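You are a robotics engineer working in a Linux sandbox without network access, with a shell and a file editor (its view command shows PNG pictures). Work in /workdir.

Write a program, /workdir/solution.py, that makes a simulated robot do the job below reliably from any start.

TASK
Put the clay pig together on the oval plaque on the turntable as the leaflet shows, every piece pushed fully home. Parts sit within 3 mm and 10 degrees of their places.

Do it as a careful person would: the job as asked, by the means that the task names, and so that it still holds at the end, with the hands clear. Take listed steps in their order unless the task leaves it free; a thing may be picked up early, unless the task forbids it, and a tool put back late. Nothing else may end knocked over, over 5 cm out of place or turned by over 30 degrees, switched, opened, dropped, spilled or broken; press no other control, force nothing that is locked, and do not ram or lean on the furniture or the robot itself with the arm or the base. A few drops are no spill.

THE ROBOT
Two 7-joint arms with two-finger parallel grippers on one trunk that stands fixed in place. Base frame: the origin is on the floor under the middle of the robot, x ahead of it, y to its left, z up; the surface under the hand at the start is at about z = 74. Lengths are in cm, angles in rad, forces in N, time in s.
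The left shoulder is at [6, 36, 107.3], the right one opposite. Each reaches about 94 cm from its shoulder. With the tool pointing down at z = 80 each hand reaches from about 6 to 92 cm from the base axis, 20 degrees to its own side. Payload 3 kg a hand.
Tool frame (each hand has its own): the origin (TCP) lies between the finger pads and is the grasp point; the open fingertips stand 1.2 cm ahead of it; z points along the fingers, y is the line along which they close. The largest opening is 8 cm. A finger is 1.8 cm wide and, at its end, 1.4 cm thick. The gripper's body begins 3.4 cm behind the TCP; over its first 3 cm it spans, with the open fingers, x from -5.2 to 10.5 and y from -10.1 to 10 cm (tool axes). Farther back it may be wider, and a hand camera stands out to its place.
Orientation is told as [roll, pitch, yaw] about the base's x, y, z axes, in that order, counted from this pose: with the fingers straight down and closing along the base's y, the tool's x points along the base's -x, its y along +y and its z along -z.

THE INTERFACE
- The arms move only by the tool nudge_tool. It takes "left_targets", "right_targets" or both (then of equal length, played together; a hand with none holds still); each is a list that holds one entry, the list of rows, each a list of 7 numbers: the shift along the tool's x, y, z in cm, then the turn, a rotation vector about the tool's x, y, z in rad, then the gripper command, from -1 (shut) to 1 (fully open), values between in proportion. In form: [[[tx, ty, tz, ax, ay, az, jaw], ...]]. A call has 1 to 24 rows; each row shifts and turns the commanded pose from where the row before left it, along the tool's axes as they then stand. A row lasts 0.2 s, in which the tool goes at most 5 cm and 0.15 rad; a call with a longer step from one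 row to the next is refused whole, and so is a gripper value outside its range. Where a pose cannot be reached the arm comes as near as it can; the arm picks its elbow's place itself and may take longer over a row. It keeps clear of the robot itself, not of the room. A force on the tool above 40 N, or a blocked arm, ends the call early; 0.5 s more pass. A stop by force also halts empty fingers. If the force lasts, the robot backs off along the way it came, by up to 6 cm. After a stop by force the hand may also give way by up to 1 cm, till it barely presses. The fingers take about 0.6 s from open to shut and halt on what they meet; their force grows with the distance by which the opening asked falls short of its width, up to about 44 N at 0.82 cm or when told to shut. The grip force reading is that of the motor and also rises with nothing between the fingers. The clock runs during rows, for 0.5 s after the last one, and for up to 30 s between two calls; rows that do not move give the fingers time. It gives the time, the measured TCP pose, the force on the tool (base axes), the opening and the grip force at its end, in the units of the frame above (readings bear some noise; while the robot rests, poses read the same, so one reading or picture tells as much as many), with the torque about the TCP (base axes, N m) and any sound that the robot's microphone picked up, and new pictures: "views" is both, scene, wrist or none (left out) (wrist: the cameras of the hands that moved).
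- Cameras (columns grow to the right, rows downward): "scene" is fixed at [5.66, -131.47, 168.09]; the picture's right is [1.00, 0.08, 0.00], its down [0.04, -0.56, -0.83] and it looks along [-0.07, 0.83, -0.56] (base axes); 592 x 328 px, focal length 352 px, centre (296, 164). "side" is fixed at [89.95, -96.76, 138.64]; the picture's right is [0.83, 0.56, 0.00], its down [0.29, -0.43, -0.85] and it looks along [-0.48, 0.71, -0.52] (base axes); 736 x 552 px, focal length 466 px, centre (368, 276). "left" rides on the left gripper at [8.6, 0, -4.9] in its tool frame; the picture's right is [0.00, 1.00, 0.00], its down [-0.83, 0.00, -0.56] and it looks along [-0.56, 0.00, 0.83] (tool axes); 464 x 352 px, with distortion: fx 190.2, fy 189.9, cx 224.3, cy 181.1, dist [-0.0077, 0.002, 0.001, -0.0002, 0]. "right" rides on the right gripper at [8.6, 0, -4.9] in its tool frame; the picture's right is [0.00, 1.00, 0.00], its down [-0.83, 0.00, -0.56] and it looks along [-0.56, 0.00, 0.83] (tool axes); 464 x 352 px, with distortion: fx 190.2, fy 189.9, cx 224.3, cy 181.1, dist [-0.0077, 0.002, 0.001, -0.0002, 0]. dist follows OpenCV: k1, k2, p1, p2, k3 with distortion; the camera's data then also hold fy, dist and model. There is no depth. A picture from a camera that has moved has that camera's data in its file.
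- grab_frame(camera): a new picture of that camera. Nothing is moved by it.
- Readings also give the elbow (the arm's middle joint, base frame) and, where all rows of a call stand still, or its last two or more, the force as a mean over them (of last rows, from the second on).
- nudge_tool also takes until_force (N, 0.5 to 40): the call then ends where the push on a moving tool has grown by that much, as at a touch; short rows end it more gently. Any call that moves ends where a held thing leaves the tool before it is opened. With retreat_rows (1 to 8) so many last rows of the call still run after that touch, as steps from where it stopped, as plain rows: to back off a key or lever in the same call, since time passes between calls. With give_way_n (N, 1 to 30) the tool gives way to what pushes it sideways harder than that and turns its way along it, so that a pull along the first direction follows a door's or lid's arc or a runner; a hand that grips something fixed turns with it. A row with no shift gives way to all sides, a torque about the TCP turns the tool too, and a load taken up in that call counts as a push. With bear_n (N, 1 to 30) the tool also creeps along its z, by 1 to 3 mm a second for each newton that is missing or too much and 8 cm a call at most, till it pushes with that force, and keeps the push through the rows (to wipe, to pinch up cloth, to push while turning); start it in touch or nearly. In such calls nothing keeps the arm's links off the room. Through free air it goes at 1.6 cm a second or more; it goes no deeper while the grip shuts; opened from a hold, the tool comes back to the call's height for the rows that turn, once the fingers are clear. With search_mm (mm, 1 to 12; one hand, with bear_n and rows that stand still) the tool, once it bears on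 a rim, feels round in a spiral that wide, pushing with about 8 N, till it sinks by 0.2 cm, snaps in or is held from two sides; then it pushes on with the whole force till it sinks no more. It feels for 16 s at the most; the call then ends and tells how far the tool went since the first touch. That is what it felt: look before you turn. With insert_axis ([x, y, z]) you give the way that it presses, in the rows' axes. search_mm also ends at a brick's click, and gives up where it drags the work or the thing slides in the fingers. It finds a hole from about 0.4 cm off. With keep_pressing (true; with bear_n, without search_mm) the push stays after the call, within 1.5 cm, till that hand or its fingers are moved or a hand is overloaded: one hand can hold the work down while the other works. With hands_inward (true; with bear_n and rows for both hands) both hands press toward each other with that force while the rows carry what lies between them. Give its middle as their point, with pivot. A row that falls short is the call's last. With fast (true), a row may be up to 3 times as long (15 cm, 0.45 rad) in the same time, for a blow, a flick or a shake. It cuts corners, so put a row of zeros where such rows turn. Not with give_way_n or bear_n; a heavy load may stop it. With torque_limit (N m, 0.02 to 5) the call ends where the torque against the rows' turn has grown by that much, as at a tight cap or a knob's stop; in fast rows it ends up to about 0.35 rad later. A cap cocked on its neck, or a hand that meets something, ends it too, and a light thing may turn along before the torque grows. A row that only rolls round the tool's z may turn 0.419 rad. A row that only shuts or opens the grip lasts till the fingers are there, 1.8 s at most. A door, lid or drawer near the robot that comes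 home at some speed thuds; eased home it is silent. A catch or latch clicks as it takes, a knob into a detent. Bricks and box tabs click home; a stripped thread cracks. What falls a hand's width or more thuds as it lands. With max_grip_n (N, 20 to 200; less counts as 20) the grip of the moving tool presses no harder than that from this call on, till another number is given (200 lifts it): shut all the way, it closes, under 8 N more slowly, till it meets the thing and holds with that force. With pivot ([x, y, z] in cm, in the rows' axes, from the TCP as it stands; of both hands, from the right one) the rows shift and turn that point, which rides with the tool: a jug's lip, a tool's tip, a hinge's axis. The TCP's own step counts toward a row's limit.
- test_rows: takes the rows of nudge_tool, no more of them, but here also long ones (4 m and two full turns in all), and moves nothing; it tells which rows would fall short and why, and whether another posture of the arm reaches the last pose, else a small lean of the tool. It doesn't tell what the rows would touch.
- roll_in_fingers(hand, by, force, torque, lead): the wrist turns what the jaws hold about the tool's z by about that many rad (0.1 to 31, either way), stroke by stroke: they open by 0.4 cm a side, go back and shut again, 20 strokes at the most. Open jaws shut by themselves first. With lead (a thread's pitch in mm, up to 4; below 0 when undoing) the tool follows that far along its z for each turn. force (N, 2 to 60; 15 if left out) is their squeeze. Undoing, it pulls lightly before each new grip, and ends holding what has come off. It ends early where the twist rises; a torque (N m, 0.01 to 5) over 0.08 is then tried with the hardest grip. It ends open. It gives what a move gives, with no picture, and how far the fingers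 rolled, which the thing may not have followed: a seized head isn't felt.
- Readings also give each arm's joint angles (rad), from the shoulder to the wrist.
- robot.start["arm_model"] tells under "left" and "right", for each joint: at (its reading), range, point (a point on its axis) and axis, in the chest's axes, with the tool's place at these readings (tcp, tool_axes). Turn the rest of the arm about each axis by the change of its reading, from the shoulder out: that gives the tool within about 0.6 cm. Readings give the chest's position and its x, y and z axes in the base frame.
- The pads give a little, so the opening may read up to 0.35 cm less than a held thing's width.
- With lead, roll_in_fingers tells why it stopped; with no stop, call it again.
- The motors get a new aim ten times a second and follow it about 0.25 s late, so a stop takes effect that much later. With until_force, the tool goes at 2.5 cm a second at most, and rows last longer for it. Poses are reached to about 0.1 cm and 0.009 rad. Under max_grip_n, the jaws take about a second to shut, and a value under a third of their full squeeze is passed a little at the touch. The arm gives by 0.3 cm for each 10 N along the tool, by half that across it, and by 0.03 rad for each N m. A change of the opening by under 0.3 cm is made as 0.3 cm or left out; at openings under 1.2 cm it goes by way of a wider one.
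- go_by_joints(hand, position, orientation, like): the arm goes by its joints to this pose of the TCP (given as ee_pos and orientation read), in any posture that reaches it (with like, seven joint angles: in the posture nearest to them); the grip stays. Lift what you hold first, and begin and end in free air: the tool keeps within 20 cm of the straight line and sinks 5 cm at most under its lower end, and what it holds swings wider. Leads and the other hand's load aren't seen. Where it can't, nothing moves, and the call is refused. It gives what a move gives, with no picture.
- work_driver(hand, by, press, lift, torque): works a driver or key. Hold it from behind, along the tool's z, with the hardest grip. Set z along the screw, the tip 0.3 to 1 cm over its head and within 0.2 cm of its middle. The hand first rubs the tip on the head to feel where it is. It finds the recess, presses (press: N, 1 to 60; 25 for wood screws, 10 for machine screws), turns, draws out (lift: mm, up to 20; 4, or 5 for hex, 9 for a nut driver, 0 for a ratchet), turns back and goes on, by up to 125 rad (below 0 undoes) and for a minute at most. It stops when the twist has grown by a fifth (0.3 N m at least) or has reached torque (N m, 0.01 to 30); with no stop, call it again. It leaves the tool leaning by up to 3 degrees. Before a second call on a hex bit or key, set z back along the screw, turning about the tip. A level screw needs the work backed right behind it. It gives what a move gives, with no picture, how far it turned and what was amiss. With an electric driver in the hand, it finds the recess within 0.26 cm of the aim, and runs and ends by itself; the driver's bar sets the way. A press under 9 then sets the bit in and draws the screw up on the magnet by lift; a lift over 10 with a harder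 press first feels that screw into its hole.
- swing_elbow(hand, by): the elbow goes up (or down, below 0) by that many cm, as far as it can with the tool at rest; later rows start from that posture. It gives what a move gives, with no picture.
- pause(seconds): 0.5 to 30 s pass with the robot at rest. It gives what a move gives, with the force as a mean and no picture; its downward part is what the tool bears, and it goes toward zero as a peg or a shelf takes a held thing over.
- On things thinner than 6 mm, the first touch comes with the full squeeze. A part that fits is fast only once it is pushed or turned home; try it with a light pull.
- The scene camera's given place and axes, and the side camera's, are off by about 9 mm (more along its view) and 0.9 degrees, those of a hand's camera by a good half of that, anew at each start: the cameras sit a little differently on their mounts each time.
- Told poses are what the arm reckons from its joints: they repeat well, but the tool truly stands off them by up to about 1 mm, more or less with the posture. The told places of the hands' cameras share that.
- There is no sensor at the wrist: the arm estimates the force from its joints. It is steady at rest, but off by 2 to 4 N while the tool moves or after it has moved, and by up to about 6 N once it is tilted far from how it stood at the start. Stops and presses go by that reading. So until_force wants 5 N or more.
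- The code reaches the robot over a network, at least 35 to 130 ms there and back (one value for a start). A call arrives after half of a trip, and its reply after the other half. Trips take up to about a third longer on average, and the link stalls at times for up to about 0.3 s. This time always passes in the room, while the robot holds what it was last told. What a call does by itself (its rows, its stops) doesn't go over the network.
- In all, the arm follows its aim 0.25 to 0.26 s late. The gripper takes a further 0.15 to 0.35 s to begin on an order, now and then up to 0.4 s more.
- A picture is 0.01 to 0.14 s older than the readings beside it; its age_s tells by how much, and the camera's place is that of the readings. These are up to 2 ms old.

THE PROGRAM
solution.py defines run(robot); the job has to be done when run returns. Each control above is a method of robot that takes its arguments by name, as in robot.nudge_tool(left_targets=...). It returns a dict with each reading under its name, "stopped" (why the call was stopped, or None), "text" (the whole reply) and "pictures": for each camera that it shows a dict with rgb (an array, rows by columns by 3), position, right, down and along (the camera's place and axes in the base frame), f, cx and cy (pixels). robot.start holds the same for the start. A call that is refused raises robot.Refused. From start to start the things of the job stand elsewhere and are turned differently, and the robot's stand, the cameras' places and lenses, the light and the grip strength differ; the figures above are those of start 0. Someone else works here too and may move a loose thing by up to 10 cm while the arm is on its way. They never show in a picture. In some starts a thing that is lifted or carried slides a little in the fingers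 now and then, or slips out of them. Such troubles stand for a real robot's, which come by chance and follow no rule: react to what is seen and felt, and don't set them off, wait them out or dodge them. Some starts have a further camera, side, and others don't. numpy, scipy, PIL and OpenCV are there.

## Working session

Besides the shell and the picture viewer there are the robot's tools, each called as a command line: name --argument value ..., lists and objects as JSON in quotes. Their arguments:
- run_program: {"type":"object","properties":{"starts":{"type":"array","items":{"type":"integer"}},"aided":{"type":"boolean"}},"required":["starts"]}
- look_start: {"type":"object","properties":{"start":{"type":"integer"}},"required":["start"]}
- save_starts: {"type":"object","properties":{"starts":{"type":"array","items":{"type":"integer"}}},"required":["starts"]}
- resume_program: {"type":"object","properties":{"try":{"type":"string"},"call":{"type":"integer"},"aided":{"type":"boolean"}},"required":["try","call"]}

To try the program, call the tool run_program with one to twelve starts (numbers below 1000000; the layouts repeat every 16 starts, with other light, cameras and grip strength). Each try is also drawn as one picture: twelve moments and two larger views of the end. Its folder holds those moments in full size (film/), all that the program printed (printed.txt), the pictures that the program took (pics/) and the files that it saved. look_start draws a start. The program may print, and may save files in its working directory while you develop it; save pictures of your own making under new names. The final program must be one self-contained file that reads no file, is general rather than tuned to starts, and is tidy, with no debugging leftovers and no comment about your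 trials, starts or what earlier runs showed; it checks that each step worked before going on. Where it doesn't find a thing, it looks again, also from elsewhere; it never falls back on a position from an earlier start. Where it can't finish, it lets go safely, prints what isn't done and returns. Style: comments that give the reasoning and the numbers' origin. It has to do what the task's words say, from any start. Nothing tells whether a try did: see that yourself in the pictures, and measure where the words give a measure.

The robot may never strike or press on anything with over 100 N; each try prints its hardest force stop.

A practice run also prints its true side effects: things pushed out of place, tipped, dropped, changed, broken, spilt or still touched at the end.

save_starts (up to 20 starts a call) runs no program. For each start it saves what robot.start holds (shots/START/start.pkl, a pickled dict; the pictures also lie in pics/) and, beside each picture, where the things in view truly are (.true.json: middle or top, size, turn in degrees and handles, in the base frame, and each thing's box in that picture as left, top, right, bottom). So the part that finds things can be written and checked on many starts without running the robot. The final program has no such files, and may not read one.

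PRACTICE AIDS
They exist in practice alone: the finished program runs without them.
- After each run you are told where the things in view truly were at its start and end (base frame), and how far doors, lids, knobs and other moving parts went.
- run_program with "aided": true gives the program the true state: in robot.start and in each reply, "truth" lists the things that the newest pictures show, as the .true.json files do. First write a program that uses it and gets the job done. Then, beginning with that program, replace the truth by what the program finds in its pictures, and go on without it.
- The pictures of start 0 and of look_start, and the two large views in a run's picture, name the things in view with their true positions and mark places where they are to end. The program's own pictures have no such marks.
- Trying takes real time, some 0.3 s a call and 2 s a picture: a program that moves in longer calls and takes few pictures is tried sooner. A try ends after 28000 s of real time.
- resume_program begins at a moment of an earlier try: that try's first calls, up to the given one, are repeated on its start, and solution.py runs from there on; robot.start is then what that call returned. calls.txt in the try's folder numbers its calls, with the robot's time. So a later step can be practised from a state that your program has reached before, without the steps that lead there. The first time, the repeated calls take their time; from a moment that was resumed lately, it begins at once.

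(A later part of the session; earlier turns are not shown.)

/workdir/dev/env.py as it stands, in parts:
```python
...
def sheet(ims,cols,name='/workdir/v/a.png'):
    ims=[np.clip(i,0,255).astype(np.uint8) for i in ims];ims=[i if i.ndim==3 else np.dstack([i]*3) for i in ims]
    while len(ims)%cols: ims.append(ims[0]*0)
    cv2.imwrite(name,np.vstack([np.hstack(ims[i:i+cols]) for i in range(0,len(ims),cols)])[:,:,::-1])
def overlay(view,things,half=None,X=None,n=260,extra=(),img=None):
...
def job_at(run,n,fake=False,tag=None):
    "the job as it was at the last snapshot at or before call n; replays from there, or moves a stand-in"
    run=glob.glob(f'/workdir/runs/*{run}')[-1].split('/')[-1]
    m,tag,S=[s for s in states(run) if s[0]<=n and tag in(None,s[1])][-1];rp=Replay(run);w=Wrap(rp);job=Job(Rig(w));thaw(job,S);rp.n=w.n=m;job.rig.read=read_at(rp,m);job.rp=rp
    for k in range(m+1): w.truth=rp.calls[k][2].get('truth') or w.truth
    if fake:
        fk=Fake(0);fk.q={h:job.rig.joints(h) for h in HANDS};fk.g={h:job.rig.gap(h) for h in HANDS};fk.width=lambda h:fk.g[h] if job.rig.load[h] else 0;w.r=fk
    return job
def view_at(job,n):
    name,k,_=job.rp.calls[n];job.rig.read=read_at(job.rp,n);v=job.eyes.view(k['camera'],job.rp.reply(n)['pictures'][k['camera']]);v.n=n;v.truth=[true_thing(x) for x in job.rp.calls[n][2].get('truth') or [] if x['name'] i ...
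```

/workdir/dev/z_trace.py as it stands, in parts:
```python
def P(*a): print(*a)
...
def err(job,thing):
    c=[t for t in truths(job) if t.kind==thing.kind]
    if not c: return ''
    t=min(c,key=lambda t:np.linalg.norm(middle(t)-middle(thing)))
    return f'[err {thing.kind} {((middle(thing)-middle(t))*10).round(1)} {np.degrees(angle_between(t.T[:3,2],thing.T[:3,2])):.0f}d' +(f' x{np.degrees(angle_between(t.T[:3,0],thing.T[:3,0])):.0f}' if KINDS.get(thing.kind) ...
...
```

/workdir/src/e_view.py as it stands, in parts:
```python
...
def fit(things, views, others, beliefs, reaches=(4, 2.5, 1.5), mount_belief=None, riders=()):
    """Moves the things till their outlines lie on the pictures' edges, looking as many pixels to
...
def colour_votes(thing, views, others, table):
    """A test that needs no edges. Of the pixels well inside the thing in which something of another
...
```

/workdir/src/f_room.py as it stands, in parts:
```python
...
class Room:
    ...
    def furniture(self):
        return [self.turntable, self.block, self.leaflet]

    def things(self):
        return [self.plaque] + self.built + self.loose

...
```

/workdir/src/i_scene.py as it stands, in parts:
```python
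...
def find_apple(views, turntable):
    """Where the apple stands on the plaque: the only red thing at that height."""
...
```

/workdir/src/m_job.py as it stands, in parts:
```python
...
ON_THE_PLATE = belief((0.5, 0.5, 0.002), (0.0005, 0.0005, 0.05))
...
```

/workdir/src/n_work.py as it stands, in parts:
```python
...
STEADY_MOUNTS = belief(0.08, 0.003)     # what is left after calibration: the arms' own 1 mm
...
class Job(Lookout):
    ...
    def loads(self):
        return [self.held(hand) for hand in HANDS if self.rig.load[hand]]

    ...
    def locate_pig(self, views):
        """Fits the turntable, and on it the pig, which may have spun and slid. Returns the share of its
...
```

```bash
cd /workdir && export OPENBLAS_NUM_THREADS=1 && cat > /tmp/s.py <<'EOF'
exec(open('/workdir/dev/env.py').read())
job=job_at('031_start114',298,tag='gauge');P(job.rig.robot.n);room=job.room
V=[view_at(job,m) for m in (299,300)];others=room.furniture()+job.loads()
r=fit([room.plaque], V, others, [ON_THE_PLATE], (8, 4, 2), STEADY_MOUNTS, room.built);P(r,err(job,room.plaque))
P(colour_votes(room.built[1],V,others+[t for t in room.things() if t is not room.built[1]],room.meets_table))
ims=[overlay(v,[room.plaque]+room.built,extra=others) for v in V]
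job=job_at('031_start114',300,tag='advance');room=job.room;V=[view_at(job,m) for m in (302,305,309)];T0=room.turntable.T.copy()
ims+=[overlay(v,[room.turntable,room.plaque]+room.built) for v in V]
P(job.locate_pig(V),(room.turntable.T-T0)[:3,3],err(job,room.plaque),find_apple(V,room.turntable))
ims+=[overlay(v,[room.turntable,room.plaque]+room.built) for v in V[:1]]
sheet(ims,3)
EOF
python3 /tmp/s.py
```

```text
298
[[239.09 439.  ]] [err plaque [-0.3 -0.7  0.3] 0d x0]
[10.68 58.32]
0.18056469683928936 [ 0.1   0.13 -0.  ] [err plaque [-67.5 -62.6  -0. ] 0d x45] [ 49.2  -20.93  82.22]
```

View /workdir/v/a.png

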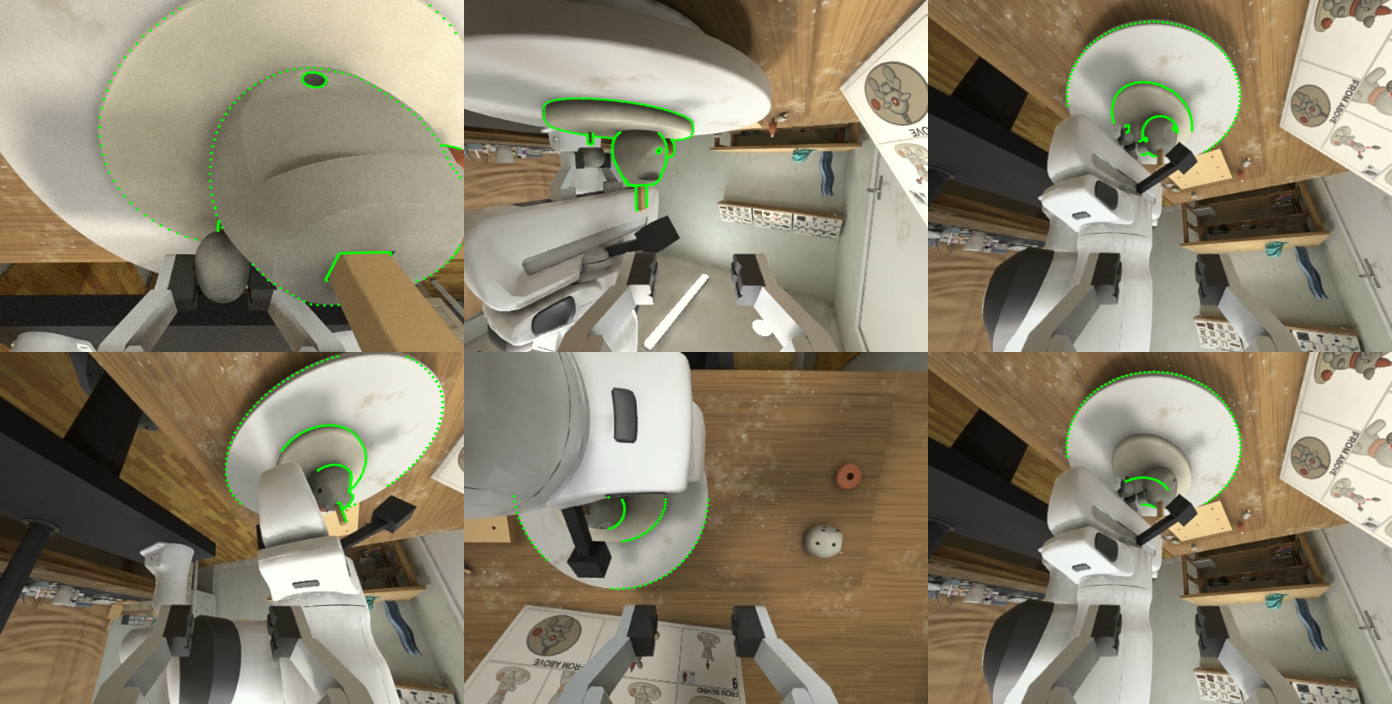

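```bash
cd /workdir && wc -l src/*.py && cat src/n_work.py
```

```text
   109 src/a_maths.py
    89 src/b_kin.py
    95 src/c_solid.py
   119 src/d_parts.py
   278 src/e_view.py
   193 src/f_room.py
   249 src/g_rig.py
   423 src/h_plan.py
    95 src/i_scene.py
   110 src/j_eyes.py
   328 src/k_find.py
   211 src/m_job.py
   512 src/n_work.py
    11 src/x_run.py
  2822 total
# ----------------------------------------------------------------------------------------------
# Handling the parts
# ----------------------------------------------------------------------------------------------
TOUCH = 8                   # N: twice what the force reading may be off while the tool moves
STEADY_MOUNTS = belief(0.08, 0.003)     # what is left after calibration: the arms' own 1 mm
SLIDES = [(x, 0, z, 0, a * DEG, 0) for x, z, a in ((0, 0.5, 0), (0.5, 0, 0), (-0.5, 0, 0), (0, -0.5, 0),
                                                   (0, 0, 20), (0, 0, -20))]
FAR_SLIDES = grid([0, 0.6, -0.6], [0], [0, 0.6, -0.6], [0], np.arange(-60, 61, 20) * DEG, [0])
HOME = 0.06                 # a part that stands off its seat by less needs no further push
NEARLY_HOME = 0.25          # one that gets no further counts as in if it stands off by less
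SAG = 7 * DEG               # of a part whose dowel sits sideways in its hole, which is 0.6 mm wider
# Of the 10 degrees that a part may be off, the snout's sag takes 9, which leaves 4 across it.
ROLL_LIMITS = {"snout": 3 * DEG, "trotter": 8 * DEG}
PIG_FIT = 0.3               # of the pig's outline, half finds its edges at the right place, and a fifth 1 cm off it
TRIES = 30                  # moves and looks that one step may take
CAREFUL_TRIES = 6           # after so many the hand may pass 1 mm nearer to the pig, and take doubtful grips


def turned_like(goal, part):
    """The goal, turned about its axis as near to the part's pose as the part's symmetry allows."""
    roll, turns = roll_of(inverse(goal) @ part.T), KINDS[part.kind].turns
    return goal @ pose(about(2, np.round(roll * turns / (2 * np.pi)) * 2 * np.pi / turns if turns else roll))


def is_upright(goal):
    return goal[2, 2] > 0.98


def is_askew(goal, off):
    """Whether a dowel is off its hole's direction, or rolled, by more than the pictures may be wrong."""
    return not is_upright(goal) and turn_between(off, np.eye(4)) > 2.5 * DEG


class Job(Lookout):
    def __init__(self, rig):
        super().__init__(rig)
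        self.seated = {}            # the part on each finished step's seat
        self.inspected = []         # the loose parts that have been looked at closely
        self.lost_near = None       # where a part has to be looked for
        self.hunts = 0              # searches since a part was last found
        self.proofs = []            # the step whose part is still to be looked at closely, once for each try
        self.tries = collections.Counter()
        self.pig_moved = False
        self.spins = 0              # how often the plate has been turned back
        self.load_share = 1         # of the held part's outline, so much lay on edges in the last pictures
        self.load_shows = True      # and they bore its pose out, along the hand's own sight as well
        self.regrip = False         # the held part has to be put down and taken anew
        self.slid = None            # the kind of part for which the turntable has been slid aside, till it is fetched

    def host(self, index):
        return next(thing for thing in [self.room.plaque] + self.room.built if thing.kind == STEPS[index][1])

    def goal(self, index):
        return self.host(index).T @ STEPS[index][2]

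    def holder(self):
        return next((hand for hand in HANDS if self.rig.load[hand]), None)

    def held(self, hand):
        """The hand's load where it now is."""
        load = self.rig.load[hand]
        return thing_at(load.kind, self.rig.tool(hand) @ load.T)

    def loads(self):
        return [self.held(hand) for hand in HANDS if self.rig.load[hand]]

    # Picking up and putting down

    def fetch(self, plan):
        """Picks a loose part up, and finds how it lies in the fingers."""
        rig, hand, part, reach = self.rig, plan.hand, plan.part, plan.pick
        rig.park(other(hand))
        rig.jaws(hand, reach.opening)
        rig.approach(hand, reach)
        grip, seen = inverse(part.T) @ reach.T, part.T
        self.confirm(part, [self.eyes.take(hand)])
        if np.linalg.norm(middle(part) - place(seen, part.solids[0].middle)) > 0.3:
            self.inspected = [thing for thing in self.inspected if thing is not part]
            raise Setback(f"the {part.kind} has moved a little")
        part.T = seen
        landed = rig.glide(hand, reach.T, pace=1, until_force=TOUCH)
        if landed:
            rig.jaws(hand, 0)
        self.room.loose.remove(part)
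        if not landed or abs(rig.gap(hand) + 0.1 - plan.width) > 0.4:
            rig.jaws(hand, reach.opening)
            rig.glide(hand, reach.entry)
            self.room.failed.append(reach.T)
            raise Setback(f"the grip on the {part.kind} failed", middle(part))
        # The fingers draw it to the middle between them, but leave it where it was along them.
        rig.load[hand] = thing_at(part.kind, inverse(rig.tool(hand)) @ part.T)
        rig.load[hand].T[1, 3] = inverse(grip)[1, 3]
        rig.glide(hand, reach.entry, pace=1.5)
        self.slid = None if self.slid == part.kind else self.slid
        self.gauge_load(hand, [self.eyes.take(hand)], 0.1)

    def still_holds(self, hand):
        if self.rig.gap(hand) < 0.5:
            part, self.rig.load[hand] = self.held(hand), None
            raise Setback(f"the {part.kind} slipped out", middle(part))

    def gauge_load(self, hand, views, doubt):
        """Finds how the part lies in the fingers. Doubt scales how far it may be off from what is known;
        it is free to be far off only where that explains the pictures clearly better: then it has slid."""
        self.still_holds(hand)
        rig, part = self.rig, self.held(hand)
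        axes, others, fill = rig.tool(hand)[:3, :3], self.beside(part), KINDS[part.kind].fill
        across = doubt < 1 or len(views) < 2 or self.place_along_sight(part, views, others)
        known, loosely = part.T, belief((0.15, 0.03, 0.15), (0.03, 0.1, 0.06), axes)
        share, _ = refit(part, views, others, belief((0.06, 0.03, 0.06), (0.015, 0.02, 0.03), axes) / doubt ** 2)
        for moves, needed in ((SLIDES, 0.65), (FAR_SLIDES, 0.45 * fill * (doubt >= 1))):
            slid = thing_at(part.kind, known)
            better = share < needed and refit(slid, views, others, loosely, moves @ np.kron(np.eye(2), axes).T)[0]
            if better > max(share + 0.15, 0.55 * fill):
                part, share = slid, better
        self.load_share = share / fill
        self.load_shows = across and self.load_share > 0.45
        if doubt >= 1 and KINDS[part.kind].turns:
            refit(part, views, others, belief(0.03, (0.01, 0.01, 0.05), part.T[:3, :3]))
        if part.kind in MARKED and (doubt >= 1 or part.kind == "snout"):
            read_tokens(part, views, others)
        rig.load[hand].T = inverse(rig.tool(hand)) @ part.T

    def place_along_sight(self, part, views, others):
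        """The hand's own picture, the first, cannot show a slide along its sight, so the other ones have to.
        Tells whether they bear the part out, where it was or else where it has been put."""
        seen, least = thing_at(part.kind, part.T), 0.25 * KINDS[part.kind].fill
        share, count = refit(seen, views[1:], others, belief(0.1, 0.02))
        if share > least or count < 15:
            return True
        moves = np.outer(np.linspace(-1.2, 1.2, 9), np.r_[unit(middle(part) - views[0].T[:3, 3]), 0, 0, 0])
        seen.T = part.T
        better, _ = refit(seen, views[1:], others, belief(0.1, 0.02), moves)
        part.T = seen.T if better > share + least else part.T
        return better > share + least

    def release(self, hand, away):
        """Opens the fingers, wider where there is room, and draws the hand back to that pose."""
        rig = self.rig
        room = self.room.clearance(blend(rig.tool(hand), away, np.linspace(0, 1, 5)), rig.gap(hand) + 2 * LET_GO)
        rig.jaws(hand, rig.gap(hand) + LET_GO * (2 if room.min() > 0.3 else 1))
        rig.load[hand], self.regrip = None, False
        rig.glide(hand, away, pace=1.5)

    def lay_down(self, hand, reach=None):
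        """Puts the held part down on a free spot."""
        rig, room, load = self.rig, self.room, self.rig.load[hand]
        if not reach:
            rot = tippings(load.kind, pose(TOOL_DOWN)[None], load.T[None], rig.gap(hand) + LET_GO)[0][0]
            reach = (find_rest(rig, hand, self.held(hand), load.T, rot, rig.gap(hand) + LET_GO)
                     or find_rest(rig, hand, self.held(hand), load.T, TOOL_DOWN, rig.gap(hand) + LET_GO))
        if not reach:
            raise Setback(f"there is no place for the {load.kind}")
        rig.approach(hand, reach)
        self.gauge_load(hand, [self.eyes.take(hand)], 0.1)
        part = self.held(hand)
        lowest = min(place(part.T, skin(part))[:, 2].min(), place(rig.tool(hand), gripper_skin(reach.opening))[:, 2].min())
        rig.glide(hand, shifted(rig.aim[hand], (room.floor(middle(part)) - lowest) * EZ), pace=1, until_force=TOUCH)
        part = self.held(hand)
        self.release(hand, reach.entry)
        if unhandiness(part.kind, part.T[:3, :3]) < TIPS_OVER:
            room.loose.append(settled(room, part.kind, part.T))
        else:
            self.search(middle(part), 4)

    def shift(self, plan):
        self.fetch(plan)
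        self.lay_down(plan.hand, plan.seat)

    # Seating

    def gauge_seat(self, views, index):
        """Where the seat is. The plaque lies loose on a plate that spins, so it is fitted anew each time,
        with all that is on it; then body or head by itself, which has 3 degrees of play on the rod."""
        room, host, others = self.room, self.host(index), self.room.furniture() + self.loads()
        found, count = fit([room.plaque], views, others, [ON_THE_PLATE], (8, 4, 2), STEADY_MOUNTS, room.built)[0]
        # Plaque, body and head fit nearly as well when turned; the apple and the rod stand out by colour.
        marks = [Thing("rod", room.plaque.solids[1:2], room.plaque.T)] if not room.built else room.built[1:2]
        votes = [colour_votes(thing, views, others + [t for t in room.things() if t is not thing], room.meets_table)
                 for thing in marks]
        if found < 0.8 * PIG_FIT * (count - 50) or any(no > max(1.5 * yes, 40) for yes, no in votes):
            self.pig_moved = True
            raise Setback("the pig is not where it was")
        if host is room.plaque:
            return self.goal(index)
        seen = thing_at(host.kind, host.T)
        fit([seen], views, others + [thing for thing in room.things() if thing is not host],
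            [belief(0.05, (0.01, 0.01, 0.03))], (3, 1.5))
        host.T = host.T @ pose(about(2, roll_of(inverse(host.T) @ seen.T)))
        return seen.T @ STEPS[index][2]

    def gauge(self, hand, index, watchers, doubt=0.4, earlier=()):
        """The cameras measure the held part against its seat. Returns the seat, turned as the part is
        where that makes no difference, and the part's pose in its frame."""
        self.still_holds(hand)
        views = [self.eyes.take(watcher) for watcher in watchers] + list(earlier)
        goal = self.gauge_seat(views, index)
        self.gauge_load(hand, views, doubt)
        goal = turned_like(goal, self.held(hand))
        return goal, inverse(goal) @ self.held(hand).T

    def line_up(self, hand, index, watchers, goal, off, target):
        """Brings the held part to the target pose, in its seat's frame. The arm stops up to 1 mm off its
        aim, so the aim moves by what is missing; of the last 2 mm only by most, as the joints stick and slip."""
        rig = self.rig
        for _ in range(4):
            share = 0.7 if np.linalg.norm((off - target)[:3, 3]) < 0.2 else 1
            rig.glide(hand, goal @ blend(off, target, [share])[0] @ inverse(goal @ off) @ rig.aim[hand], pace=0.6,
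                      until_force=TOUCH)
            goal, off = self.gauge(hand, index, watchers)
            if np.linalg.norm((off - target)[:2, 3]) < 0.085 and turn_between(off, target) < 3 * DEG:
                break
        return goal, off

    def slide_on(self, hand, index, watchers, goal, off, height):
        """Moves the held part along its seat's axis to that height, and measures again. Where the plate has
        spun under the push, the part turns after it, about the piece of its dowel that is in the hole."""
        rig, aim = self.rig, self.rig.aim[hand]
        if is_askew(goal, off):
            pivot = place(goal @ off, -(DOWEL + off[2, 3]) / 2 * EZ)
            aim = pose(goal[:3, :3] @ (goal @ off)[:3, :3].T, pivot) @ shifted(aim, -pivot)
        rig.glide(hand, shifted(aim, (height - off[2, 3]) * goal[:3, 2]), pace=0.5, until_force=TOUCH)
        return self.gauge(hand, index, watchers)

    def push_home(self, hand, index, watchers, goal, off):
        """Pushes till the part is home or gets no further. From the side, the pig gives way to less force
        than the arm can feel, so there it goes by short steps and only the pictures tell."""
        stroke, stride = KINDS[STEPS[index][0]].stroke, 10 if is_upright(goal) else 0.45
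        height = stroke - min(stride, 0.7)
        for _ in range(6):
            before = min(off[2, 3], stroke + 0.15)
            goal, off = self.slide_on(hand, index, watchers, goal, off, height)
            if off[2, 3] < HOME or before - off[2, 3] < min(0.35 * (before - height), 0.5):
                break
            height = max(off[2, 3] - stride, -HOME / 2)
        for _ in range(2):
            if off[2, 3] < NEARLY_HOME and is_askew(goal, off):
                goal, off = self.slide_on(hand, index, watchers, goal, off, min(off[2, 3], 0))
        return goal, off

    def seat(self, hand, index, reach):
        """Puts the held part on its seat while the other hand looks on from the side."""
        rig, kind, views = self.rig, STEPS[index][0], []
        stroke = KINDS[kind].stroke
        rig.approach(hand, reach)
        self.still_holds(hand)
        points = place(self.goal(index), lathe([(0.3, 0.6), (stroke + 0.3, 0.6), (stroke + 1.5, 0.8)], sides=4))
        for _ in range(3):
            self.eyes.study(other(hand), points, views, np.array([19, 23, 28]) + stroke / 3, 18 + 6 * len(views), most=1,
                            pitches=LOW_PITCHES, busy=reach.run[:-1])
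            watchers = [hand] + [other(hand)] * bool(views)
            goal, off = self.gauge(hand, index, watchers, 1, views[:-1])
            if self.load_shows:
                break
        self.regrip = self.load_share < 0.25 and not rig.daring     # a blind push could knock it out of the fingers
        if self.regrip or turn_between(off, np.eye(4)) > 12 * DEG or np.linalg.norm(off[:2, 3]) > 0.8:
            raise Setback(f"the {kind} has shifted in the fingers")
        # A miss is most likely along the sight of the hand's own camera, so further tries begin that way.
        # They also lean by 1.5 degrees, which frees a part that binds on the rod.
        sight = unit((place(inverse(goal) @ rig.tool(hand), self.eyes.mounts[hand][:3, 3]) - off[:3, 3]) * (1, 1, 0))
        stood = self.room.plaque.T[:3, 3]
        for aside in (0 * sight, 0 * sight, sight, -sight, np.cross(EZ, sight), np.cross(sight, EZ)):
            target = pose(turn(1.5 * DEG * np.cross(EZ, aside)), 0.17 * aside + (stroke + 0.4) * EZ)
            goal, off = self.push_home(hand, index, watchers, *self.line_up(hand, index, watchers, goal, off, target))
            if off[2, 3] < NEARLY_HOME and np.linalg.norm(off[:2, 3]) < 0.5:
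                return self.let_go(hand, index, watchers)
            self.slide_on(hand, index, watchers, goal, off, stroke + 0.8)
            goal, off = self.gauge(hand, index, watchers, 1)
            if np.linalg.norm(self.room.plaque.T[:3, 3] - stood) > 1.2:     # each miss shoves the pig on
                break
        self.regrip = True
        raise Setback(f"the {kind} does not go home")

    def let_go(self, hand, index, watchers):
        rig, goal = self.rig, turned_like(self.goal(index), self.held(hand))
        part, pivot = thing_at(STEPS[index][0], goal), place(goal, -DOWEL / 2 * EZ)
        if not is_upright(goal):
            # A dowel that is let go against its hole's side rolls down it, so it is laid on the bottom first.
            # It also gets the 1 mm that the pictures may miss; not an ear, where that would spin the plate.
            by = 0.13 * EZ if part.kind == "ear" else 0.07 * EZ + 0.09 * goal[:3, 2]
            rig.glide(hand, shifted(rig.aim[hand], -by), until_force=TOUCH)
            part.T = pose(turn(SAG * unit(np.cross(EZ, goal[:3, 2]))), pivot) @ shifted(goal, -pivot)
        self.release(hand, shifted(rig.aim[hand], (KINDS[part.kind].stroke + STAND_OFF) * goal[:3, 2]))
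        self.seated[index] = part
        self.room.built.append(part)
        views = [self.eyes.take(watcher) for watcher in watchers]
        self.proofs = [index] * 6 * (part.kind in MARKED)
        rig.park(other(hand))
        self.check(index, views)

    def check(self, index, views):
        """Makes sure that a part has stayed on its seat; if need be by looks at where it hides the hole."""
        room, part, goal = self.room, self.seated[index], self.goal(index)
        for distances in ((), (14, 18), (18, 23)):
            if distances:
                more = self.look(place(goal, [0.3 * EZ]), distances, 14, [part], goal[None, :3, 2], most=1, pitches=LOW_PITCHES)
                fit([room.plaque], more, room.furniture(), [ON_THE_PLATE], (4, 2), riders=room.built)
                views = views + more
            yes, no = colour_votes(part, views, self.beside(part), room.meets_table)
            if yes > max(10, 2.5 * no):
                return
        if no > max(yes, 12):
            room.built.remove(self.seated.pop(index))
            raise Setback(f"the {part.kind} is not on its seat", middle(part))

    def prove(self, index):
        """A part rolls a little as it is let go and sags. So a snout or trotter gets a close look from the
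        front, and is turned on its seat if its marks are off."""
        rig, part = self.rig, self.seated[index]
        points, normals = tokens(thing_at(part.kind, self.goal(index)))
        views = self.look(points[:1], (12, 15), 19, [part], normals[:1], most=1 + (part.kind == "snout"), pitches=LOW_PITCHES)
        goal = self.gauge_seat(views, index)
        (read_nostrils if part.kind == "snout" else read_cleft)(part, views, self.beside(part))
        roll = roll_of(inverse(part.T) @ turned_like(goal, part))
        plans = (plan_twist(rig, part, share * roll) for share in (1, 0.5, 0.25))
        plan = next(filter(None, plans), None) if abs(roll) > ROLL_LIMITS[part.kind] else None
        if not plan:
            return self.proofs.clear()
        hand = plan.hand
        rig.park(other(hand))
        rig.jaws(hand, plan.pick.opening)
        rig.approach(hand, plan.pick)
        if rig.glide(hand, plan.pick.T, pace=1, until_force=TOUCH):
            rig.jaws(hand, 0)
            rig.glide(hand, plan.seat.T, shifted(plan.seat.T, -HOME * part.T[:3, 2]), until_force=TOUCH)
            part.T = plan.seat.T @ inverse(plan.pick.T) @ part.T
        self.release(hand, shifted(rig.aim[hand], (DOWEL + STAND_OFF) * part.T[:3, 2]))
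        self.check(index, [self.eyes.take(hand)])

    # The turntable

    def view_pig(self, hand):
        views, points = [], place(self.room.plaque.T, lathe([(2, 7), (9, 3.5)], sides=6))
        self.eyes.study(hand, points, views, self.rig.dice.uniform(22, 26) + np.array([0, 6]), 14, most=3)
        return views

    def locate_pig(self, views):
        """Fits the turntable, and on it the pig, which may have spun and slid. Returns the share of its
        outline that then lies on edges."""
        room, others = self.room, self.room.furniture() + self.loads()
        pig, stood = [room.plaque] + room.built, room.turntable.T[:3, 3]
        fit([room.turntable], views, [room.leaflet] + pig, [belief((2, 2, 0.01), 0.001)], (12, 6, 3))
        carry(pig, shifted(room.plaque.T, room.turntable.T[:3, 3] - stood))
        if len(pig) > 2:        # the apple's bearing from the plate's middle tells the spin, roughly
            pig.insert(0, pig.pop(2))
            at = find_apple(views, room.turntable)
            (x0, y0), (x1, y1) = np.array([pig[0].T[:2, 3], at[:2]]) - room.turntable.T[:2, 3]
            carry(pig, pose(about(2, np.arctan2(y1, x1) - np.arctan2(y0, x0)) @ pig[0].T[:3, :3], at))
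        else:
            carry(pig, find_plaque(views, room.turntable)[0])
        for angles in ((8, -8, 16, -16, 24, -24), (4, -4)):
            share, _ = refit(pig[0], views, others, ON_THE_PLATE, np.outer(angles, np.r_[0, 0, 0, EZ * DEG]), 0.55, pig[1:])
        return share

    def find_pig(self, hand):
        self.pig_moved = self.locate_pig(self.view_pig(hand)) < PIG_FIT

    def push_turntable(self, by):
        rig, room = self.rig, self.room
        hand, reach = plan_push(rig, by) or (None, None)
        if not reach:
            raise Setback("the turntable cannot be pushed")
        rig.park(other(hand))
        rig.jaws(hand, PUSH_OPENING)
        rig.approach(hand, reach)
        if rig.glide(hand, reach.T, pace=1, until_force=TOUCH):
            rig.glide(hand, shifted(reach.T, by + PUSH_PLAY * unit(by)), pace=0.4)
            room.slide_turntable(max((rig.tool(hand) - reach.T)[:3, 3] @ unit(by) - PUSH_PLAY, 0) * unit(by))
        back = shifted(rig.aim[hand], -PUSH_PLAY * unit(by))
        rig.glide(hand, back, shifted(back, 4 * EZ))
        self.pig_moved = True
        self.find_pig(hand)

    def spin_back(self, least):
        """Turns the plate back if it has spun by more than that under the pushes. Tells whether it did."""
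        rig, angle = self.rig, self.room.turn_back()
        plan = abs(angle) > least and self.spins < 6 and plan_spin(rig, angle)
        if not plan:
            return False
        (hand, reach, arc), self.spins = plan, self.spins + 1
        rig.jaws(hand, SPIN_OPENING)
        rig.approach(hand, reach)
        self.pig_moved = True
        if rig.glide(hand, reach.T, pace=1, until_force=TOUCH) and rig.stand(hand, 3, bear_n=TOUCH):
            rig.aim[hand] = reach.T     # rows are steps, so those along the arc keep the press
            rig.glide(hand, *arc[1:], pace=0.7, bear_n=TOUCH)
        rig.glide(hand, shifted(rig.aim[hand], 4 * EZ))
        self.find_pig(hand)
        return True

    def dare(self, index):
        """Allows the step what careful planning leaves out. Tells whether that is new."""
        self.tries[index] = max(self.tries[index], CAREFUL_TRIES)
        return not self.rig.daring

    def make_room(self, index, parts):
        """None of the parts can go to the goal with one grip: moves one of them, or what is in the way."""
        rig, room = self.rig, self.room
        plan = next(filter(None, (plan_shift(rig, part, self.goal(index)) for part in parts)), None)
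        # Where no way of lying would do, it is tight at the seat.
        if plan and np.isinf(plan.seat.onward) and (self.spin_back(4 * DEG) or self.dare(index)):
            return None
        if not plan:
            loose, room.loose = room.loose, parts[:1]
            hemmed_in, room.loose = plan_shift(rig, parts[0]), loose
            if not hemmed_in:
                by = plan_slide(rig, parts[0])
                if by is not None:
                    self.slid = parts[0].kind
                    return self.push_turntable(by)
                if self.dare(index):
                    return None
                room.loose.remove(parts[0])     # most likely it does not lie as it was thought to
                raise Setback(f"the {parts[0].kind} cannot be got at", middle(parts[0]))
            near = sorted(loose, key=lambda thing: np.linalg.norm(middle(thing) - middle(parts[0])))[1:4]
            plan = next(filter(None, (plan_shift(rig, thing) for thing in near)), None)
            if not plan:
                self.dare(index)
                raise Setback(f"the {parts[0].kind} is hemmed in")
        self.shift(plan)

    # The whole job

    def advance(self, index):
        """Does the next thing that the step needs; after the last step, index is None."""
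        rig, room, hand = self.rig, self.room, self.holder()
        if not self.surveyed:
            return self.take_stock()
        if self.pig_moved:
            return self.find_pig(other(hand) if hand else HANDS[0])
        if self.lost_near is not None:
            near, self.lost_near = self.lost_near, None
            return self.search(near, 11)
        if self.proofs and self.proofs[0] in self.seated:
            return self.prove(self.proofs.pop())
        if hand:
            wanted = index is not None and rig.load[hand].kind == STEPS[index][0] and not self.regrip
            reach = wanted and plan_seat(rig, hand, self.goal(index))
            return self.seat(hand, index, reach) if reach else self.lay_down(hand)
        if not self.slid and np.linalg.norm(room.way_back()) > 2 and plan_push(rig, room.way_back()):
            return self.push_turntable(room.way_back())
        if self.spin_back(20 * DEG):
            return None
        if index is None:
            return self.look_over()
        parts = [part for part in room.loose if part.kind == STEPS[index][0]]
        if not parts:
            return self.hunt()
        for part in parts:
            if part not in self.inspected:
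                self.inspect(part)
                self.inspected.append(part)
        self.hunts = 0
        plans = filter(None, (plan_move(rig, part, self.goal(index)) for part in parts))
        plan = min(plans, key=lambda plan: plan.cost, default=None)
        if not plan:
            return self.make_room(index, parts)
        better = plan.cost > AWKWARD and self.tries[index] < 4 and plan_shift(rig, plan.part, self.goal(index))
        return self.shift(better) if better and max(better.cost, better.seat.onward + 1) < plan.cost else self.fetch(plan)

    def hunt(self):
        """Looks for a part that has got lost, on the plate and on the table by turns. True once that is hopeless."""
        self.hunts += 1
        if self.hunts > 6:
            return True
        return self.search_plate() if self.hunts % 2 else self.find_parts(self.survey(again=True))

    def look_over(self):
        """A last look at the whole pig from both sides. True if all is in its place."""
        views = []
        for hand in HANDS:
            self.rig.park(other(hand))
            views += self.view_pig(hand)
        fit([self.room.plaque], views, self.room.furniture(), [ON_THE_PLATE], (8, 4, 2), riders=self.room.built)
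        for index, part in list(self.seated.items()):
            yes, no = colour_votes(part, views, self.beside(part), self.room.meets_table)
            if no > max(yes, 12):
                self.check(index, views)
        return True

    def undone(self):
        return [index for index in range(len(STEPS)) if index not in self.seated]

    def work(self):
        self.find_furniture()
        tries = self.tries
        while True:
            index = min(self.undone(), default=None)
            tries[index] += 1
            if tries[index] > TRIES:
                return
            self.rig.daring = 0.1 * (tries[index] > CAREFUL_TRIES)
            if tries[index] % 12 == 0:      # something has been taken for what it is not: begin afresh
                self.room.loose.clear()
            try:
                if self.advance(index) is True:
                    return
            except Setback as setback:
                print(f"Step {len(self.seated) + 1}: {setback}.")
                self.lost_near = setback.near if setback.near is not None else self.lost_near

    def finish(self):
        """Puts down what is still held and takes the hands clear."""
        for _ in range(3 if self.room else 0):
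            with contextlib.suppress(Setback):
                if self.holder():
                    self.lay_down(self.holder())
                for hand in HANDS:
                    self.rig.park(hand)
                return
```

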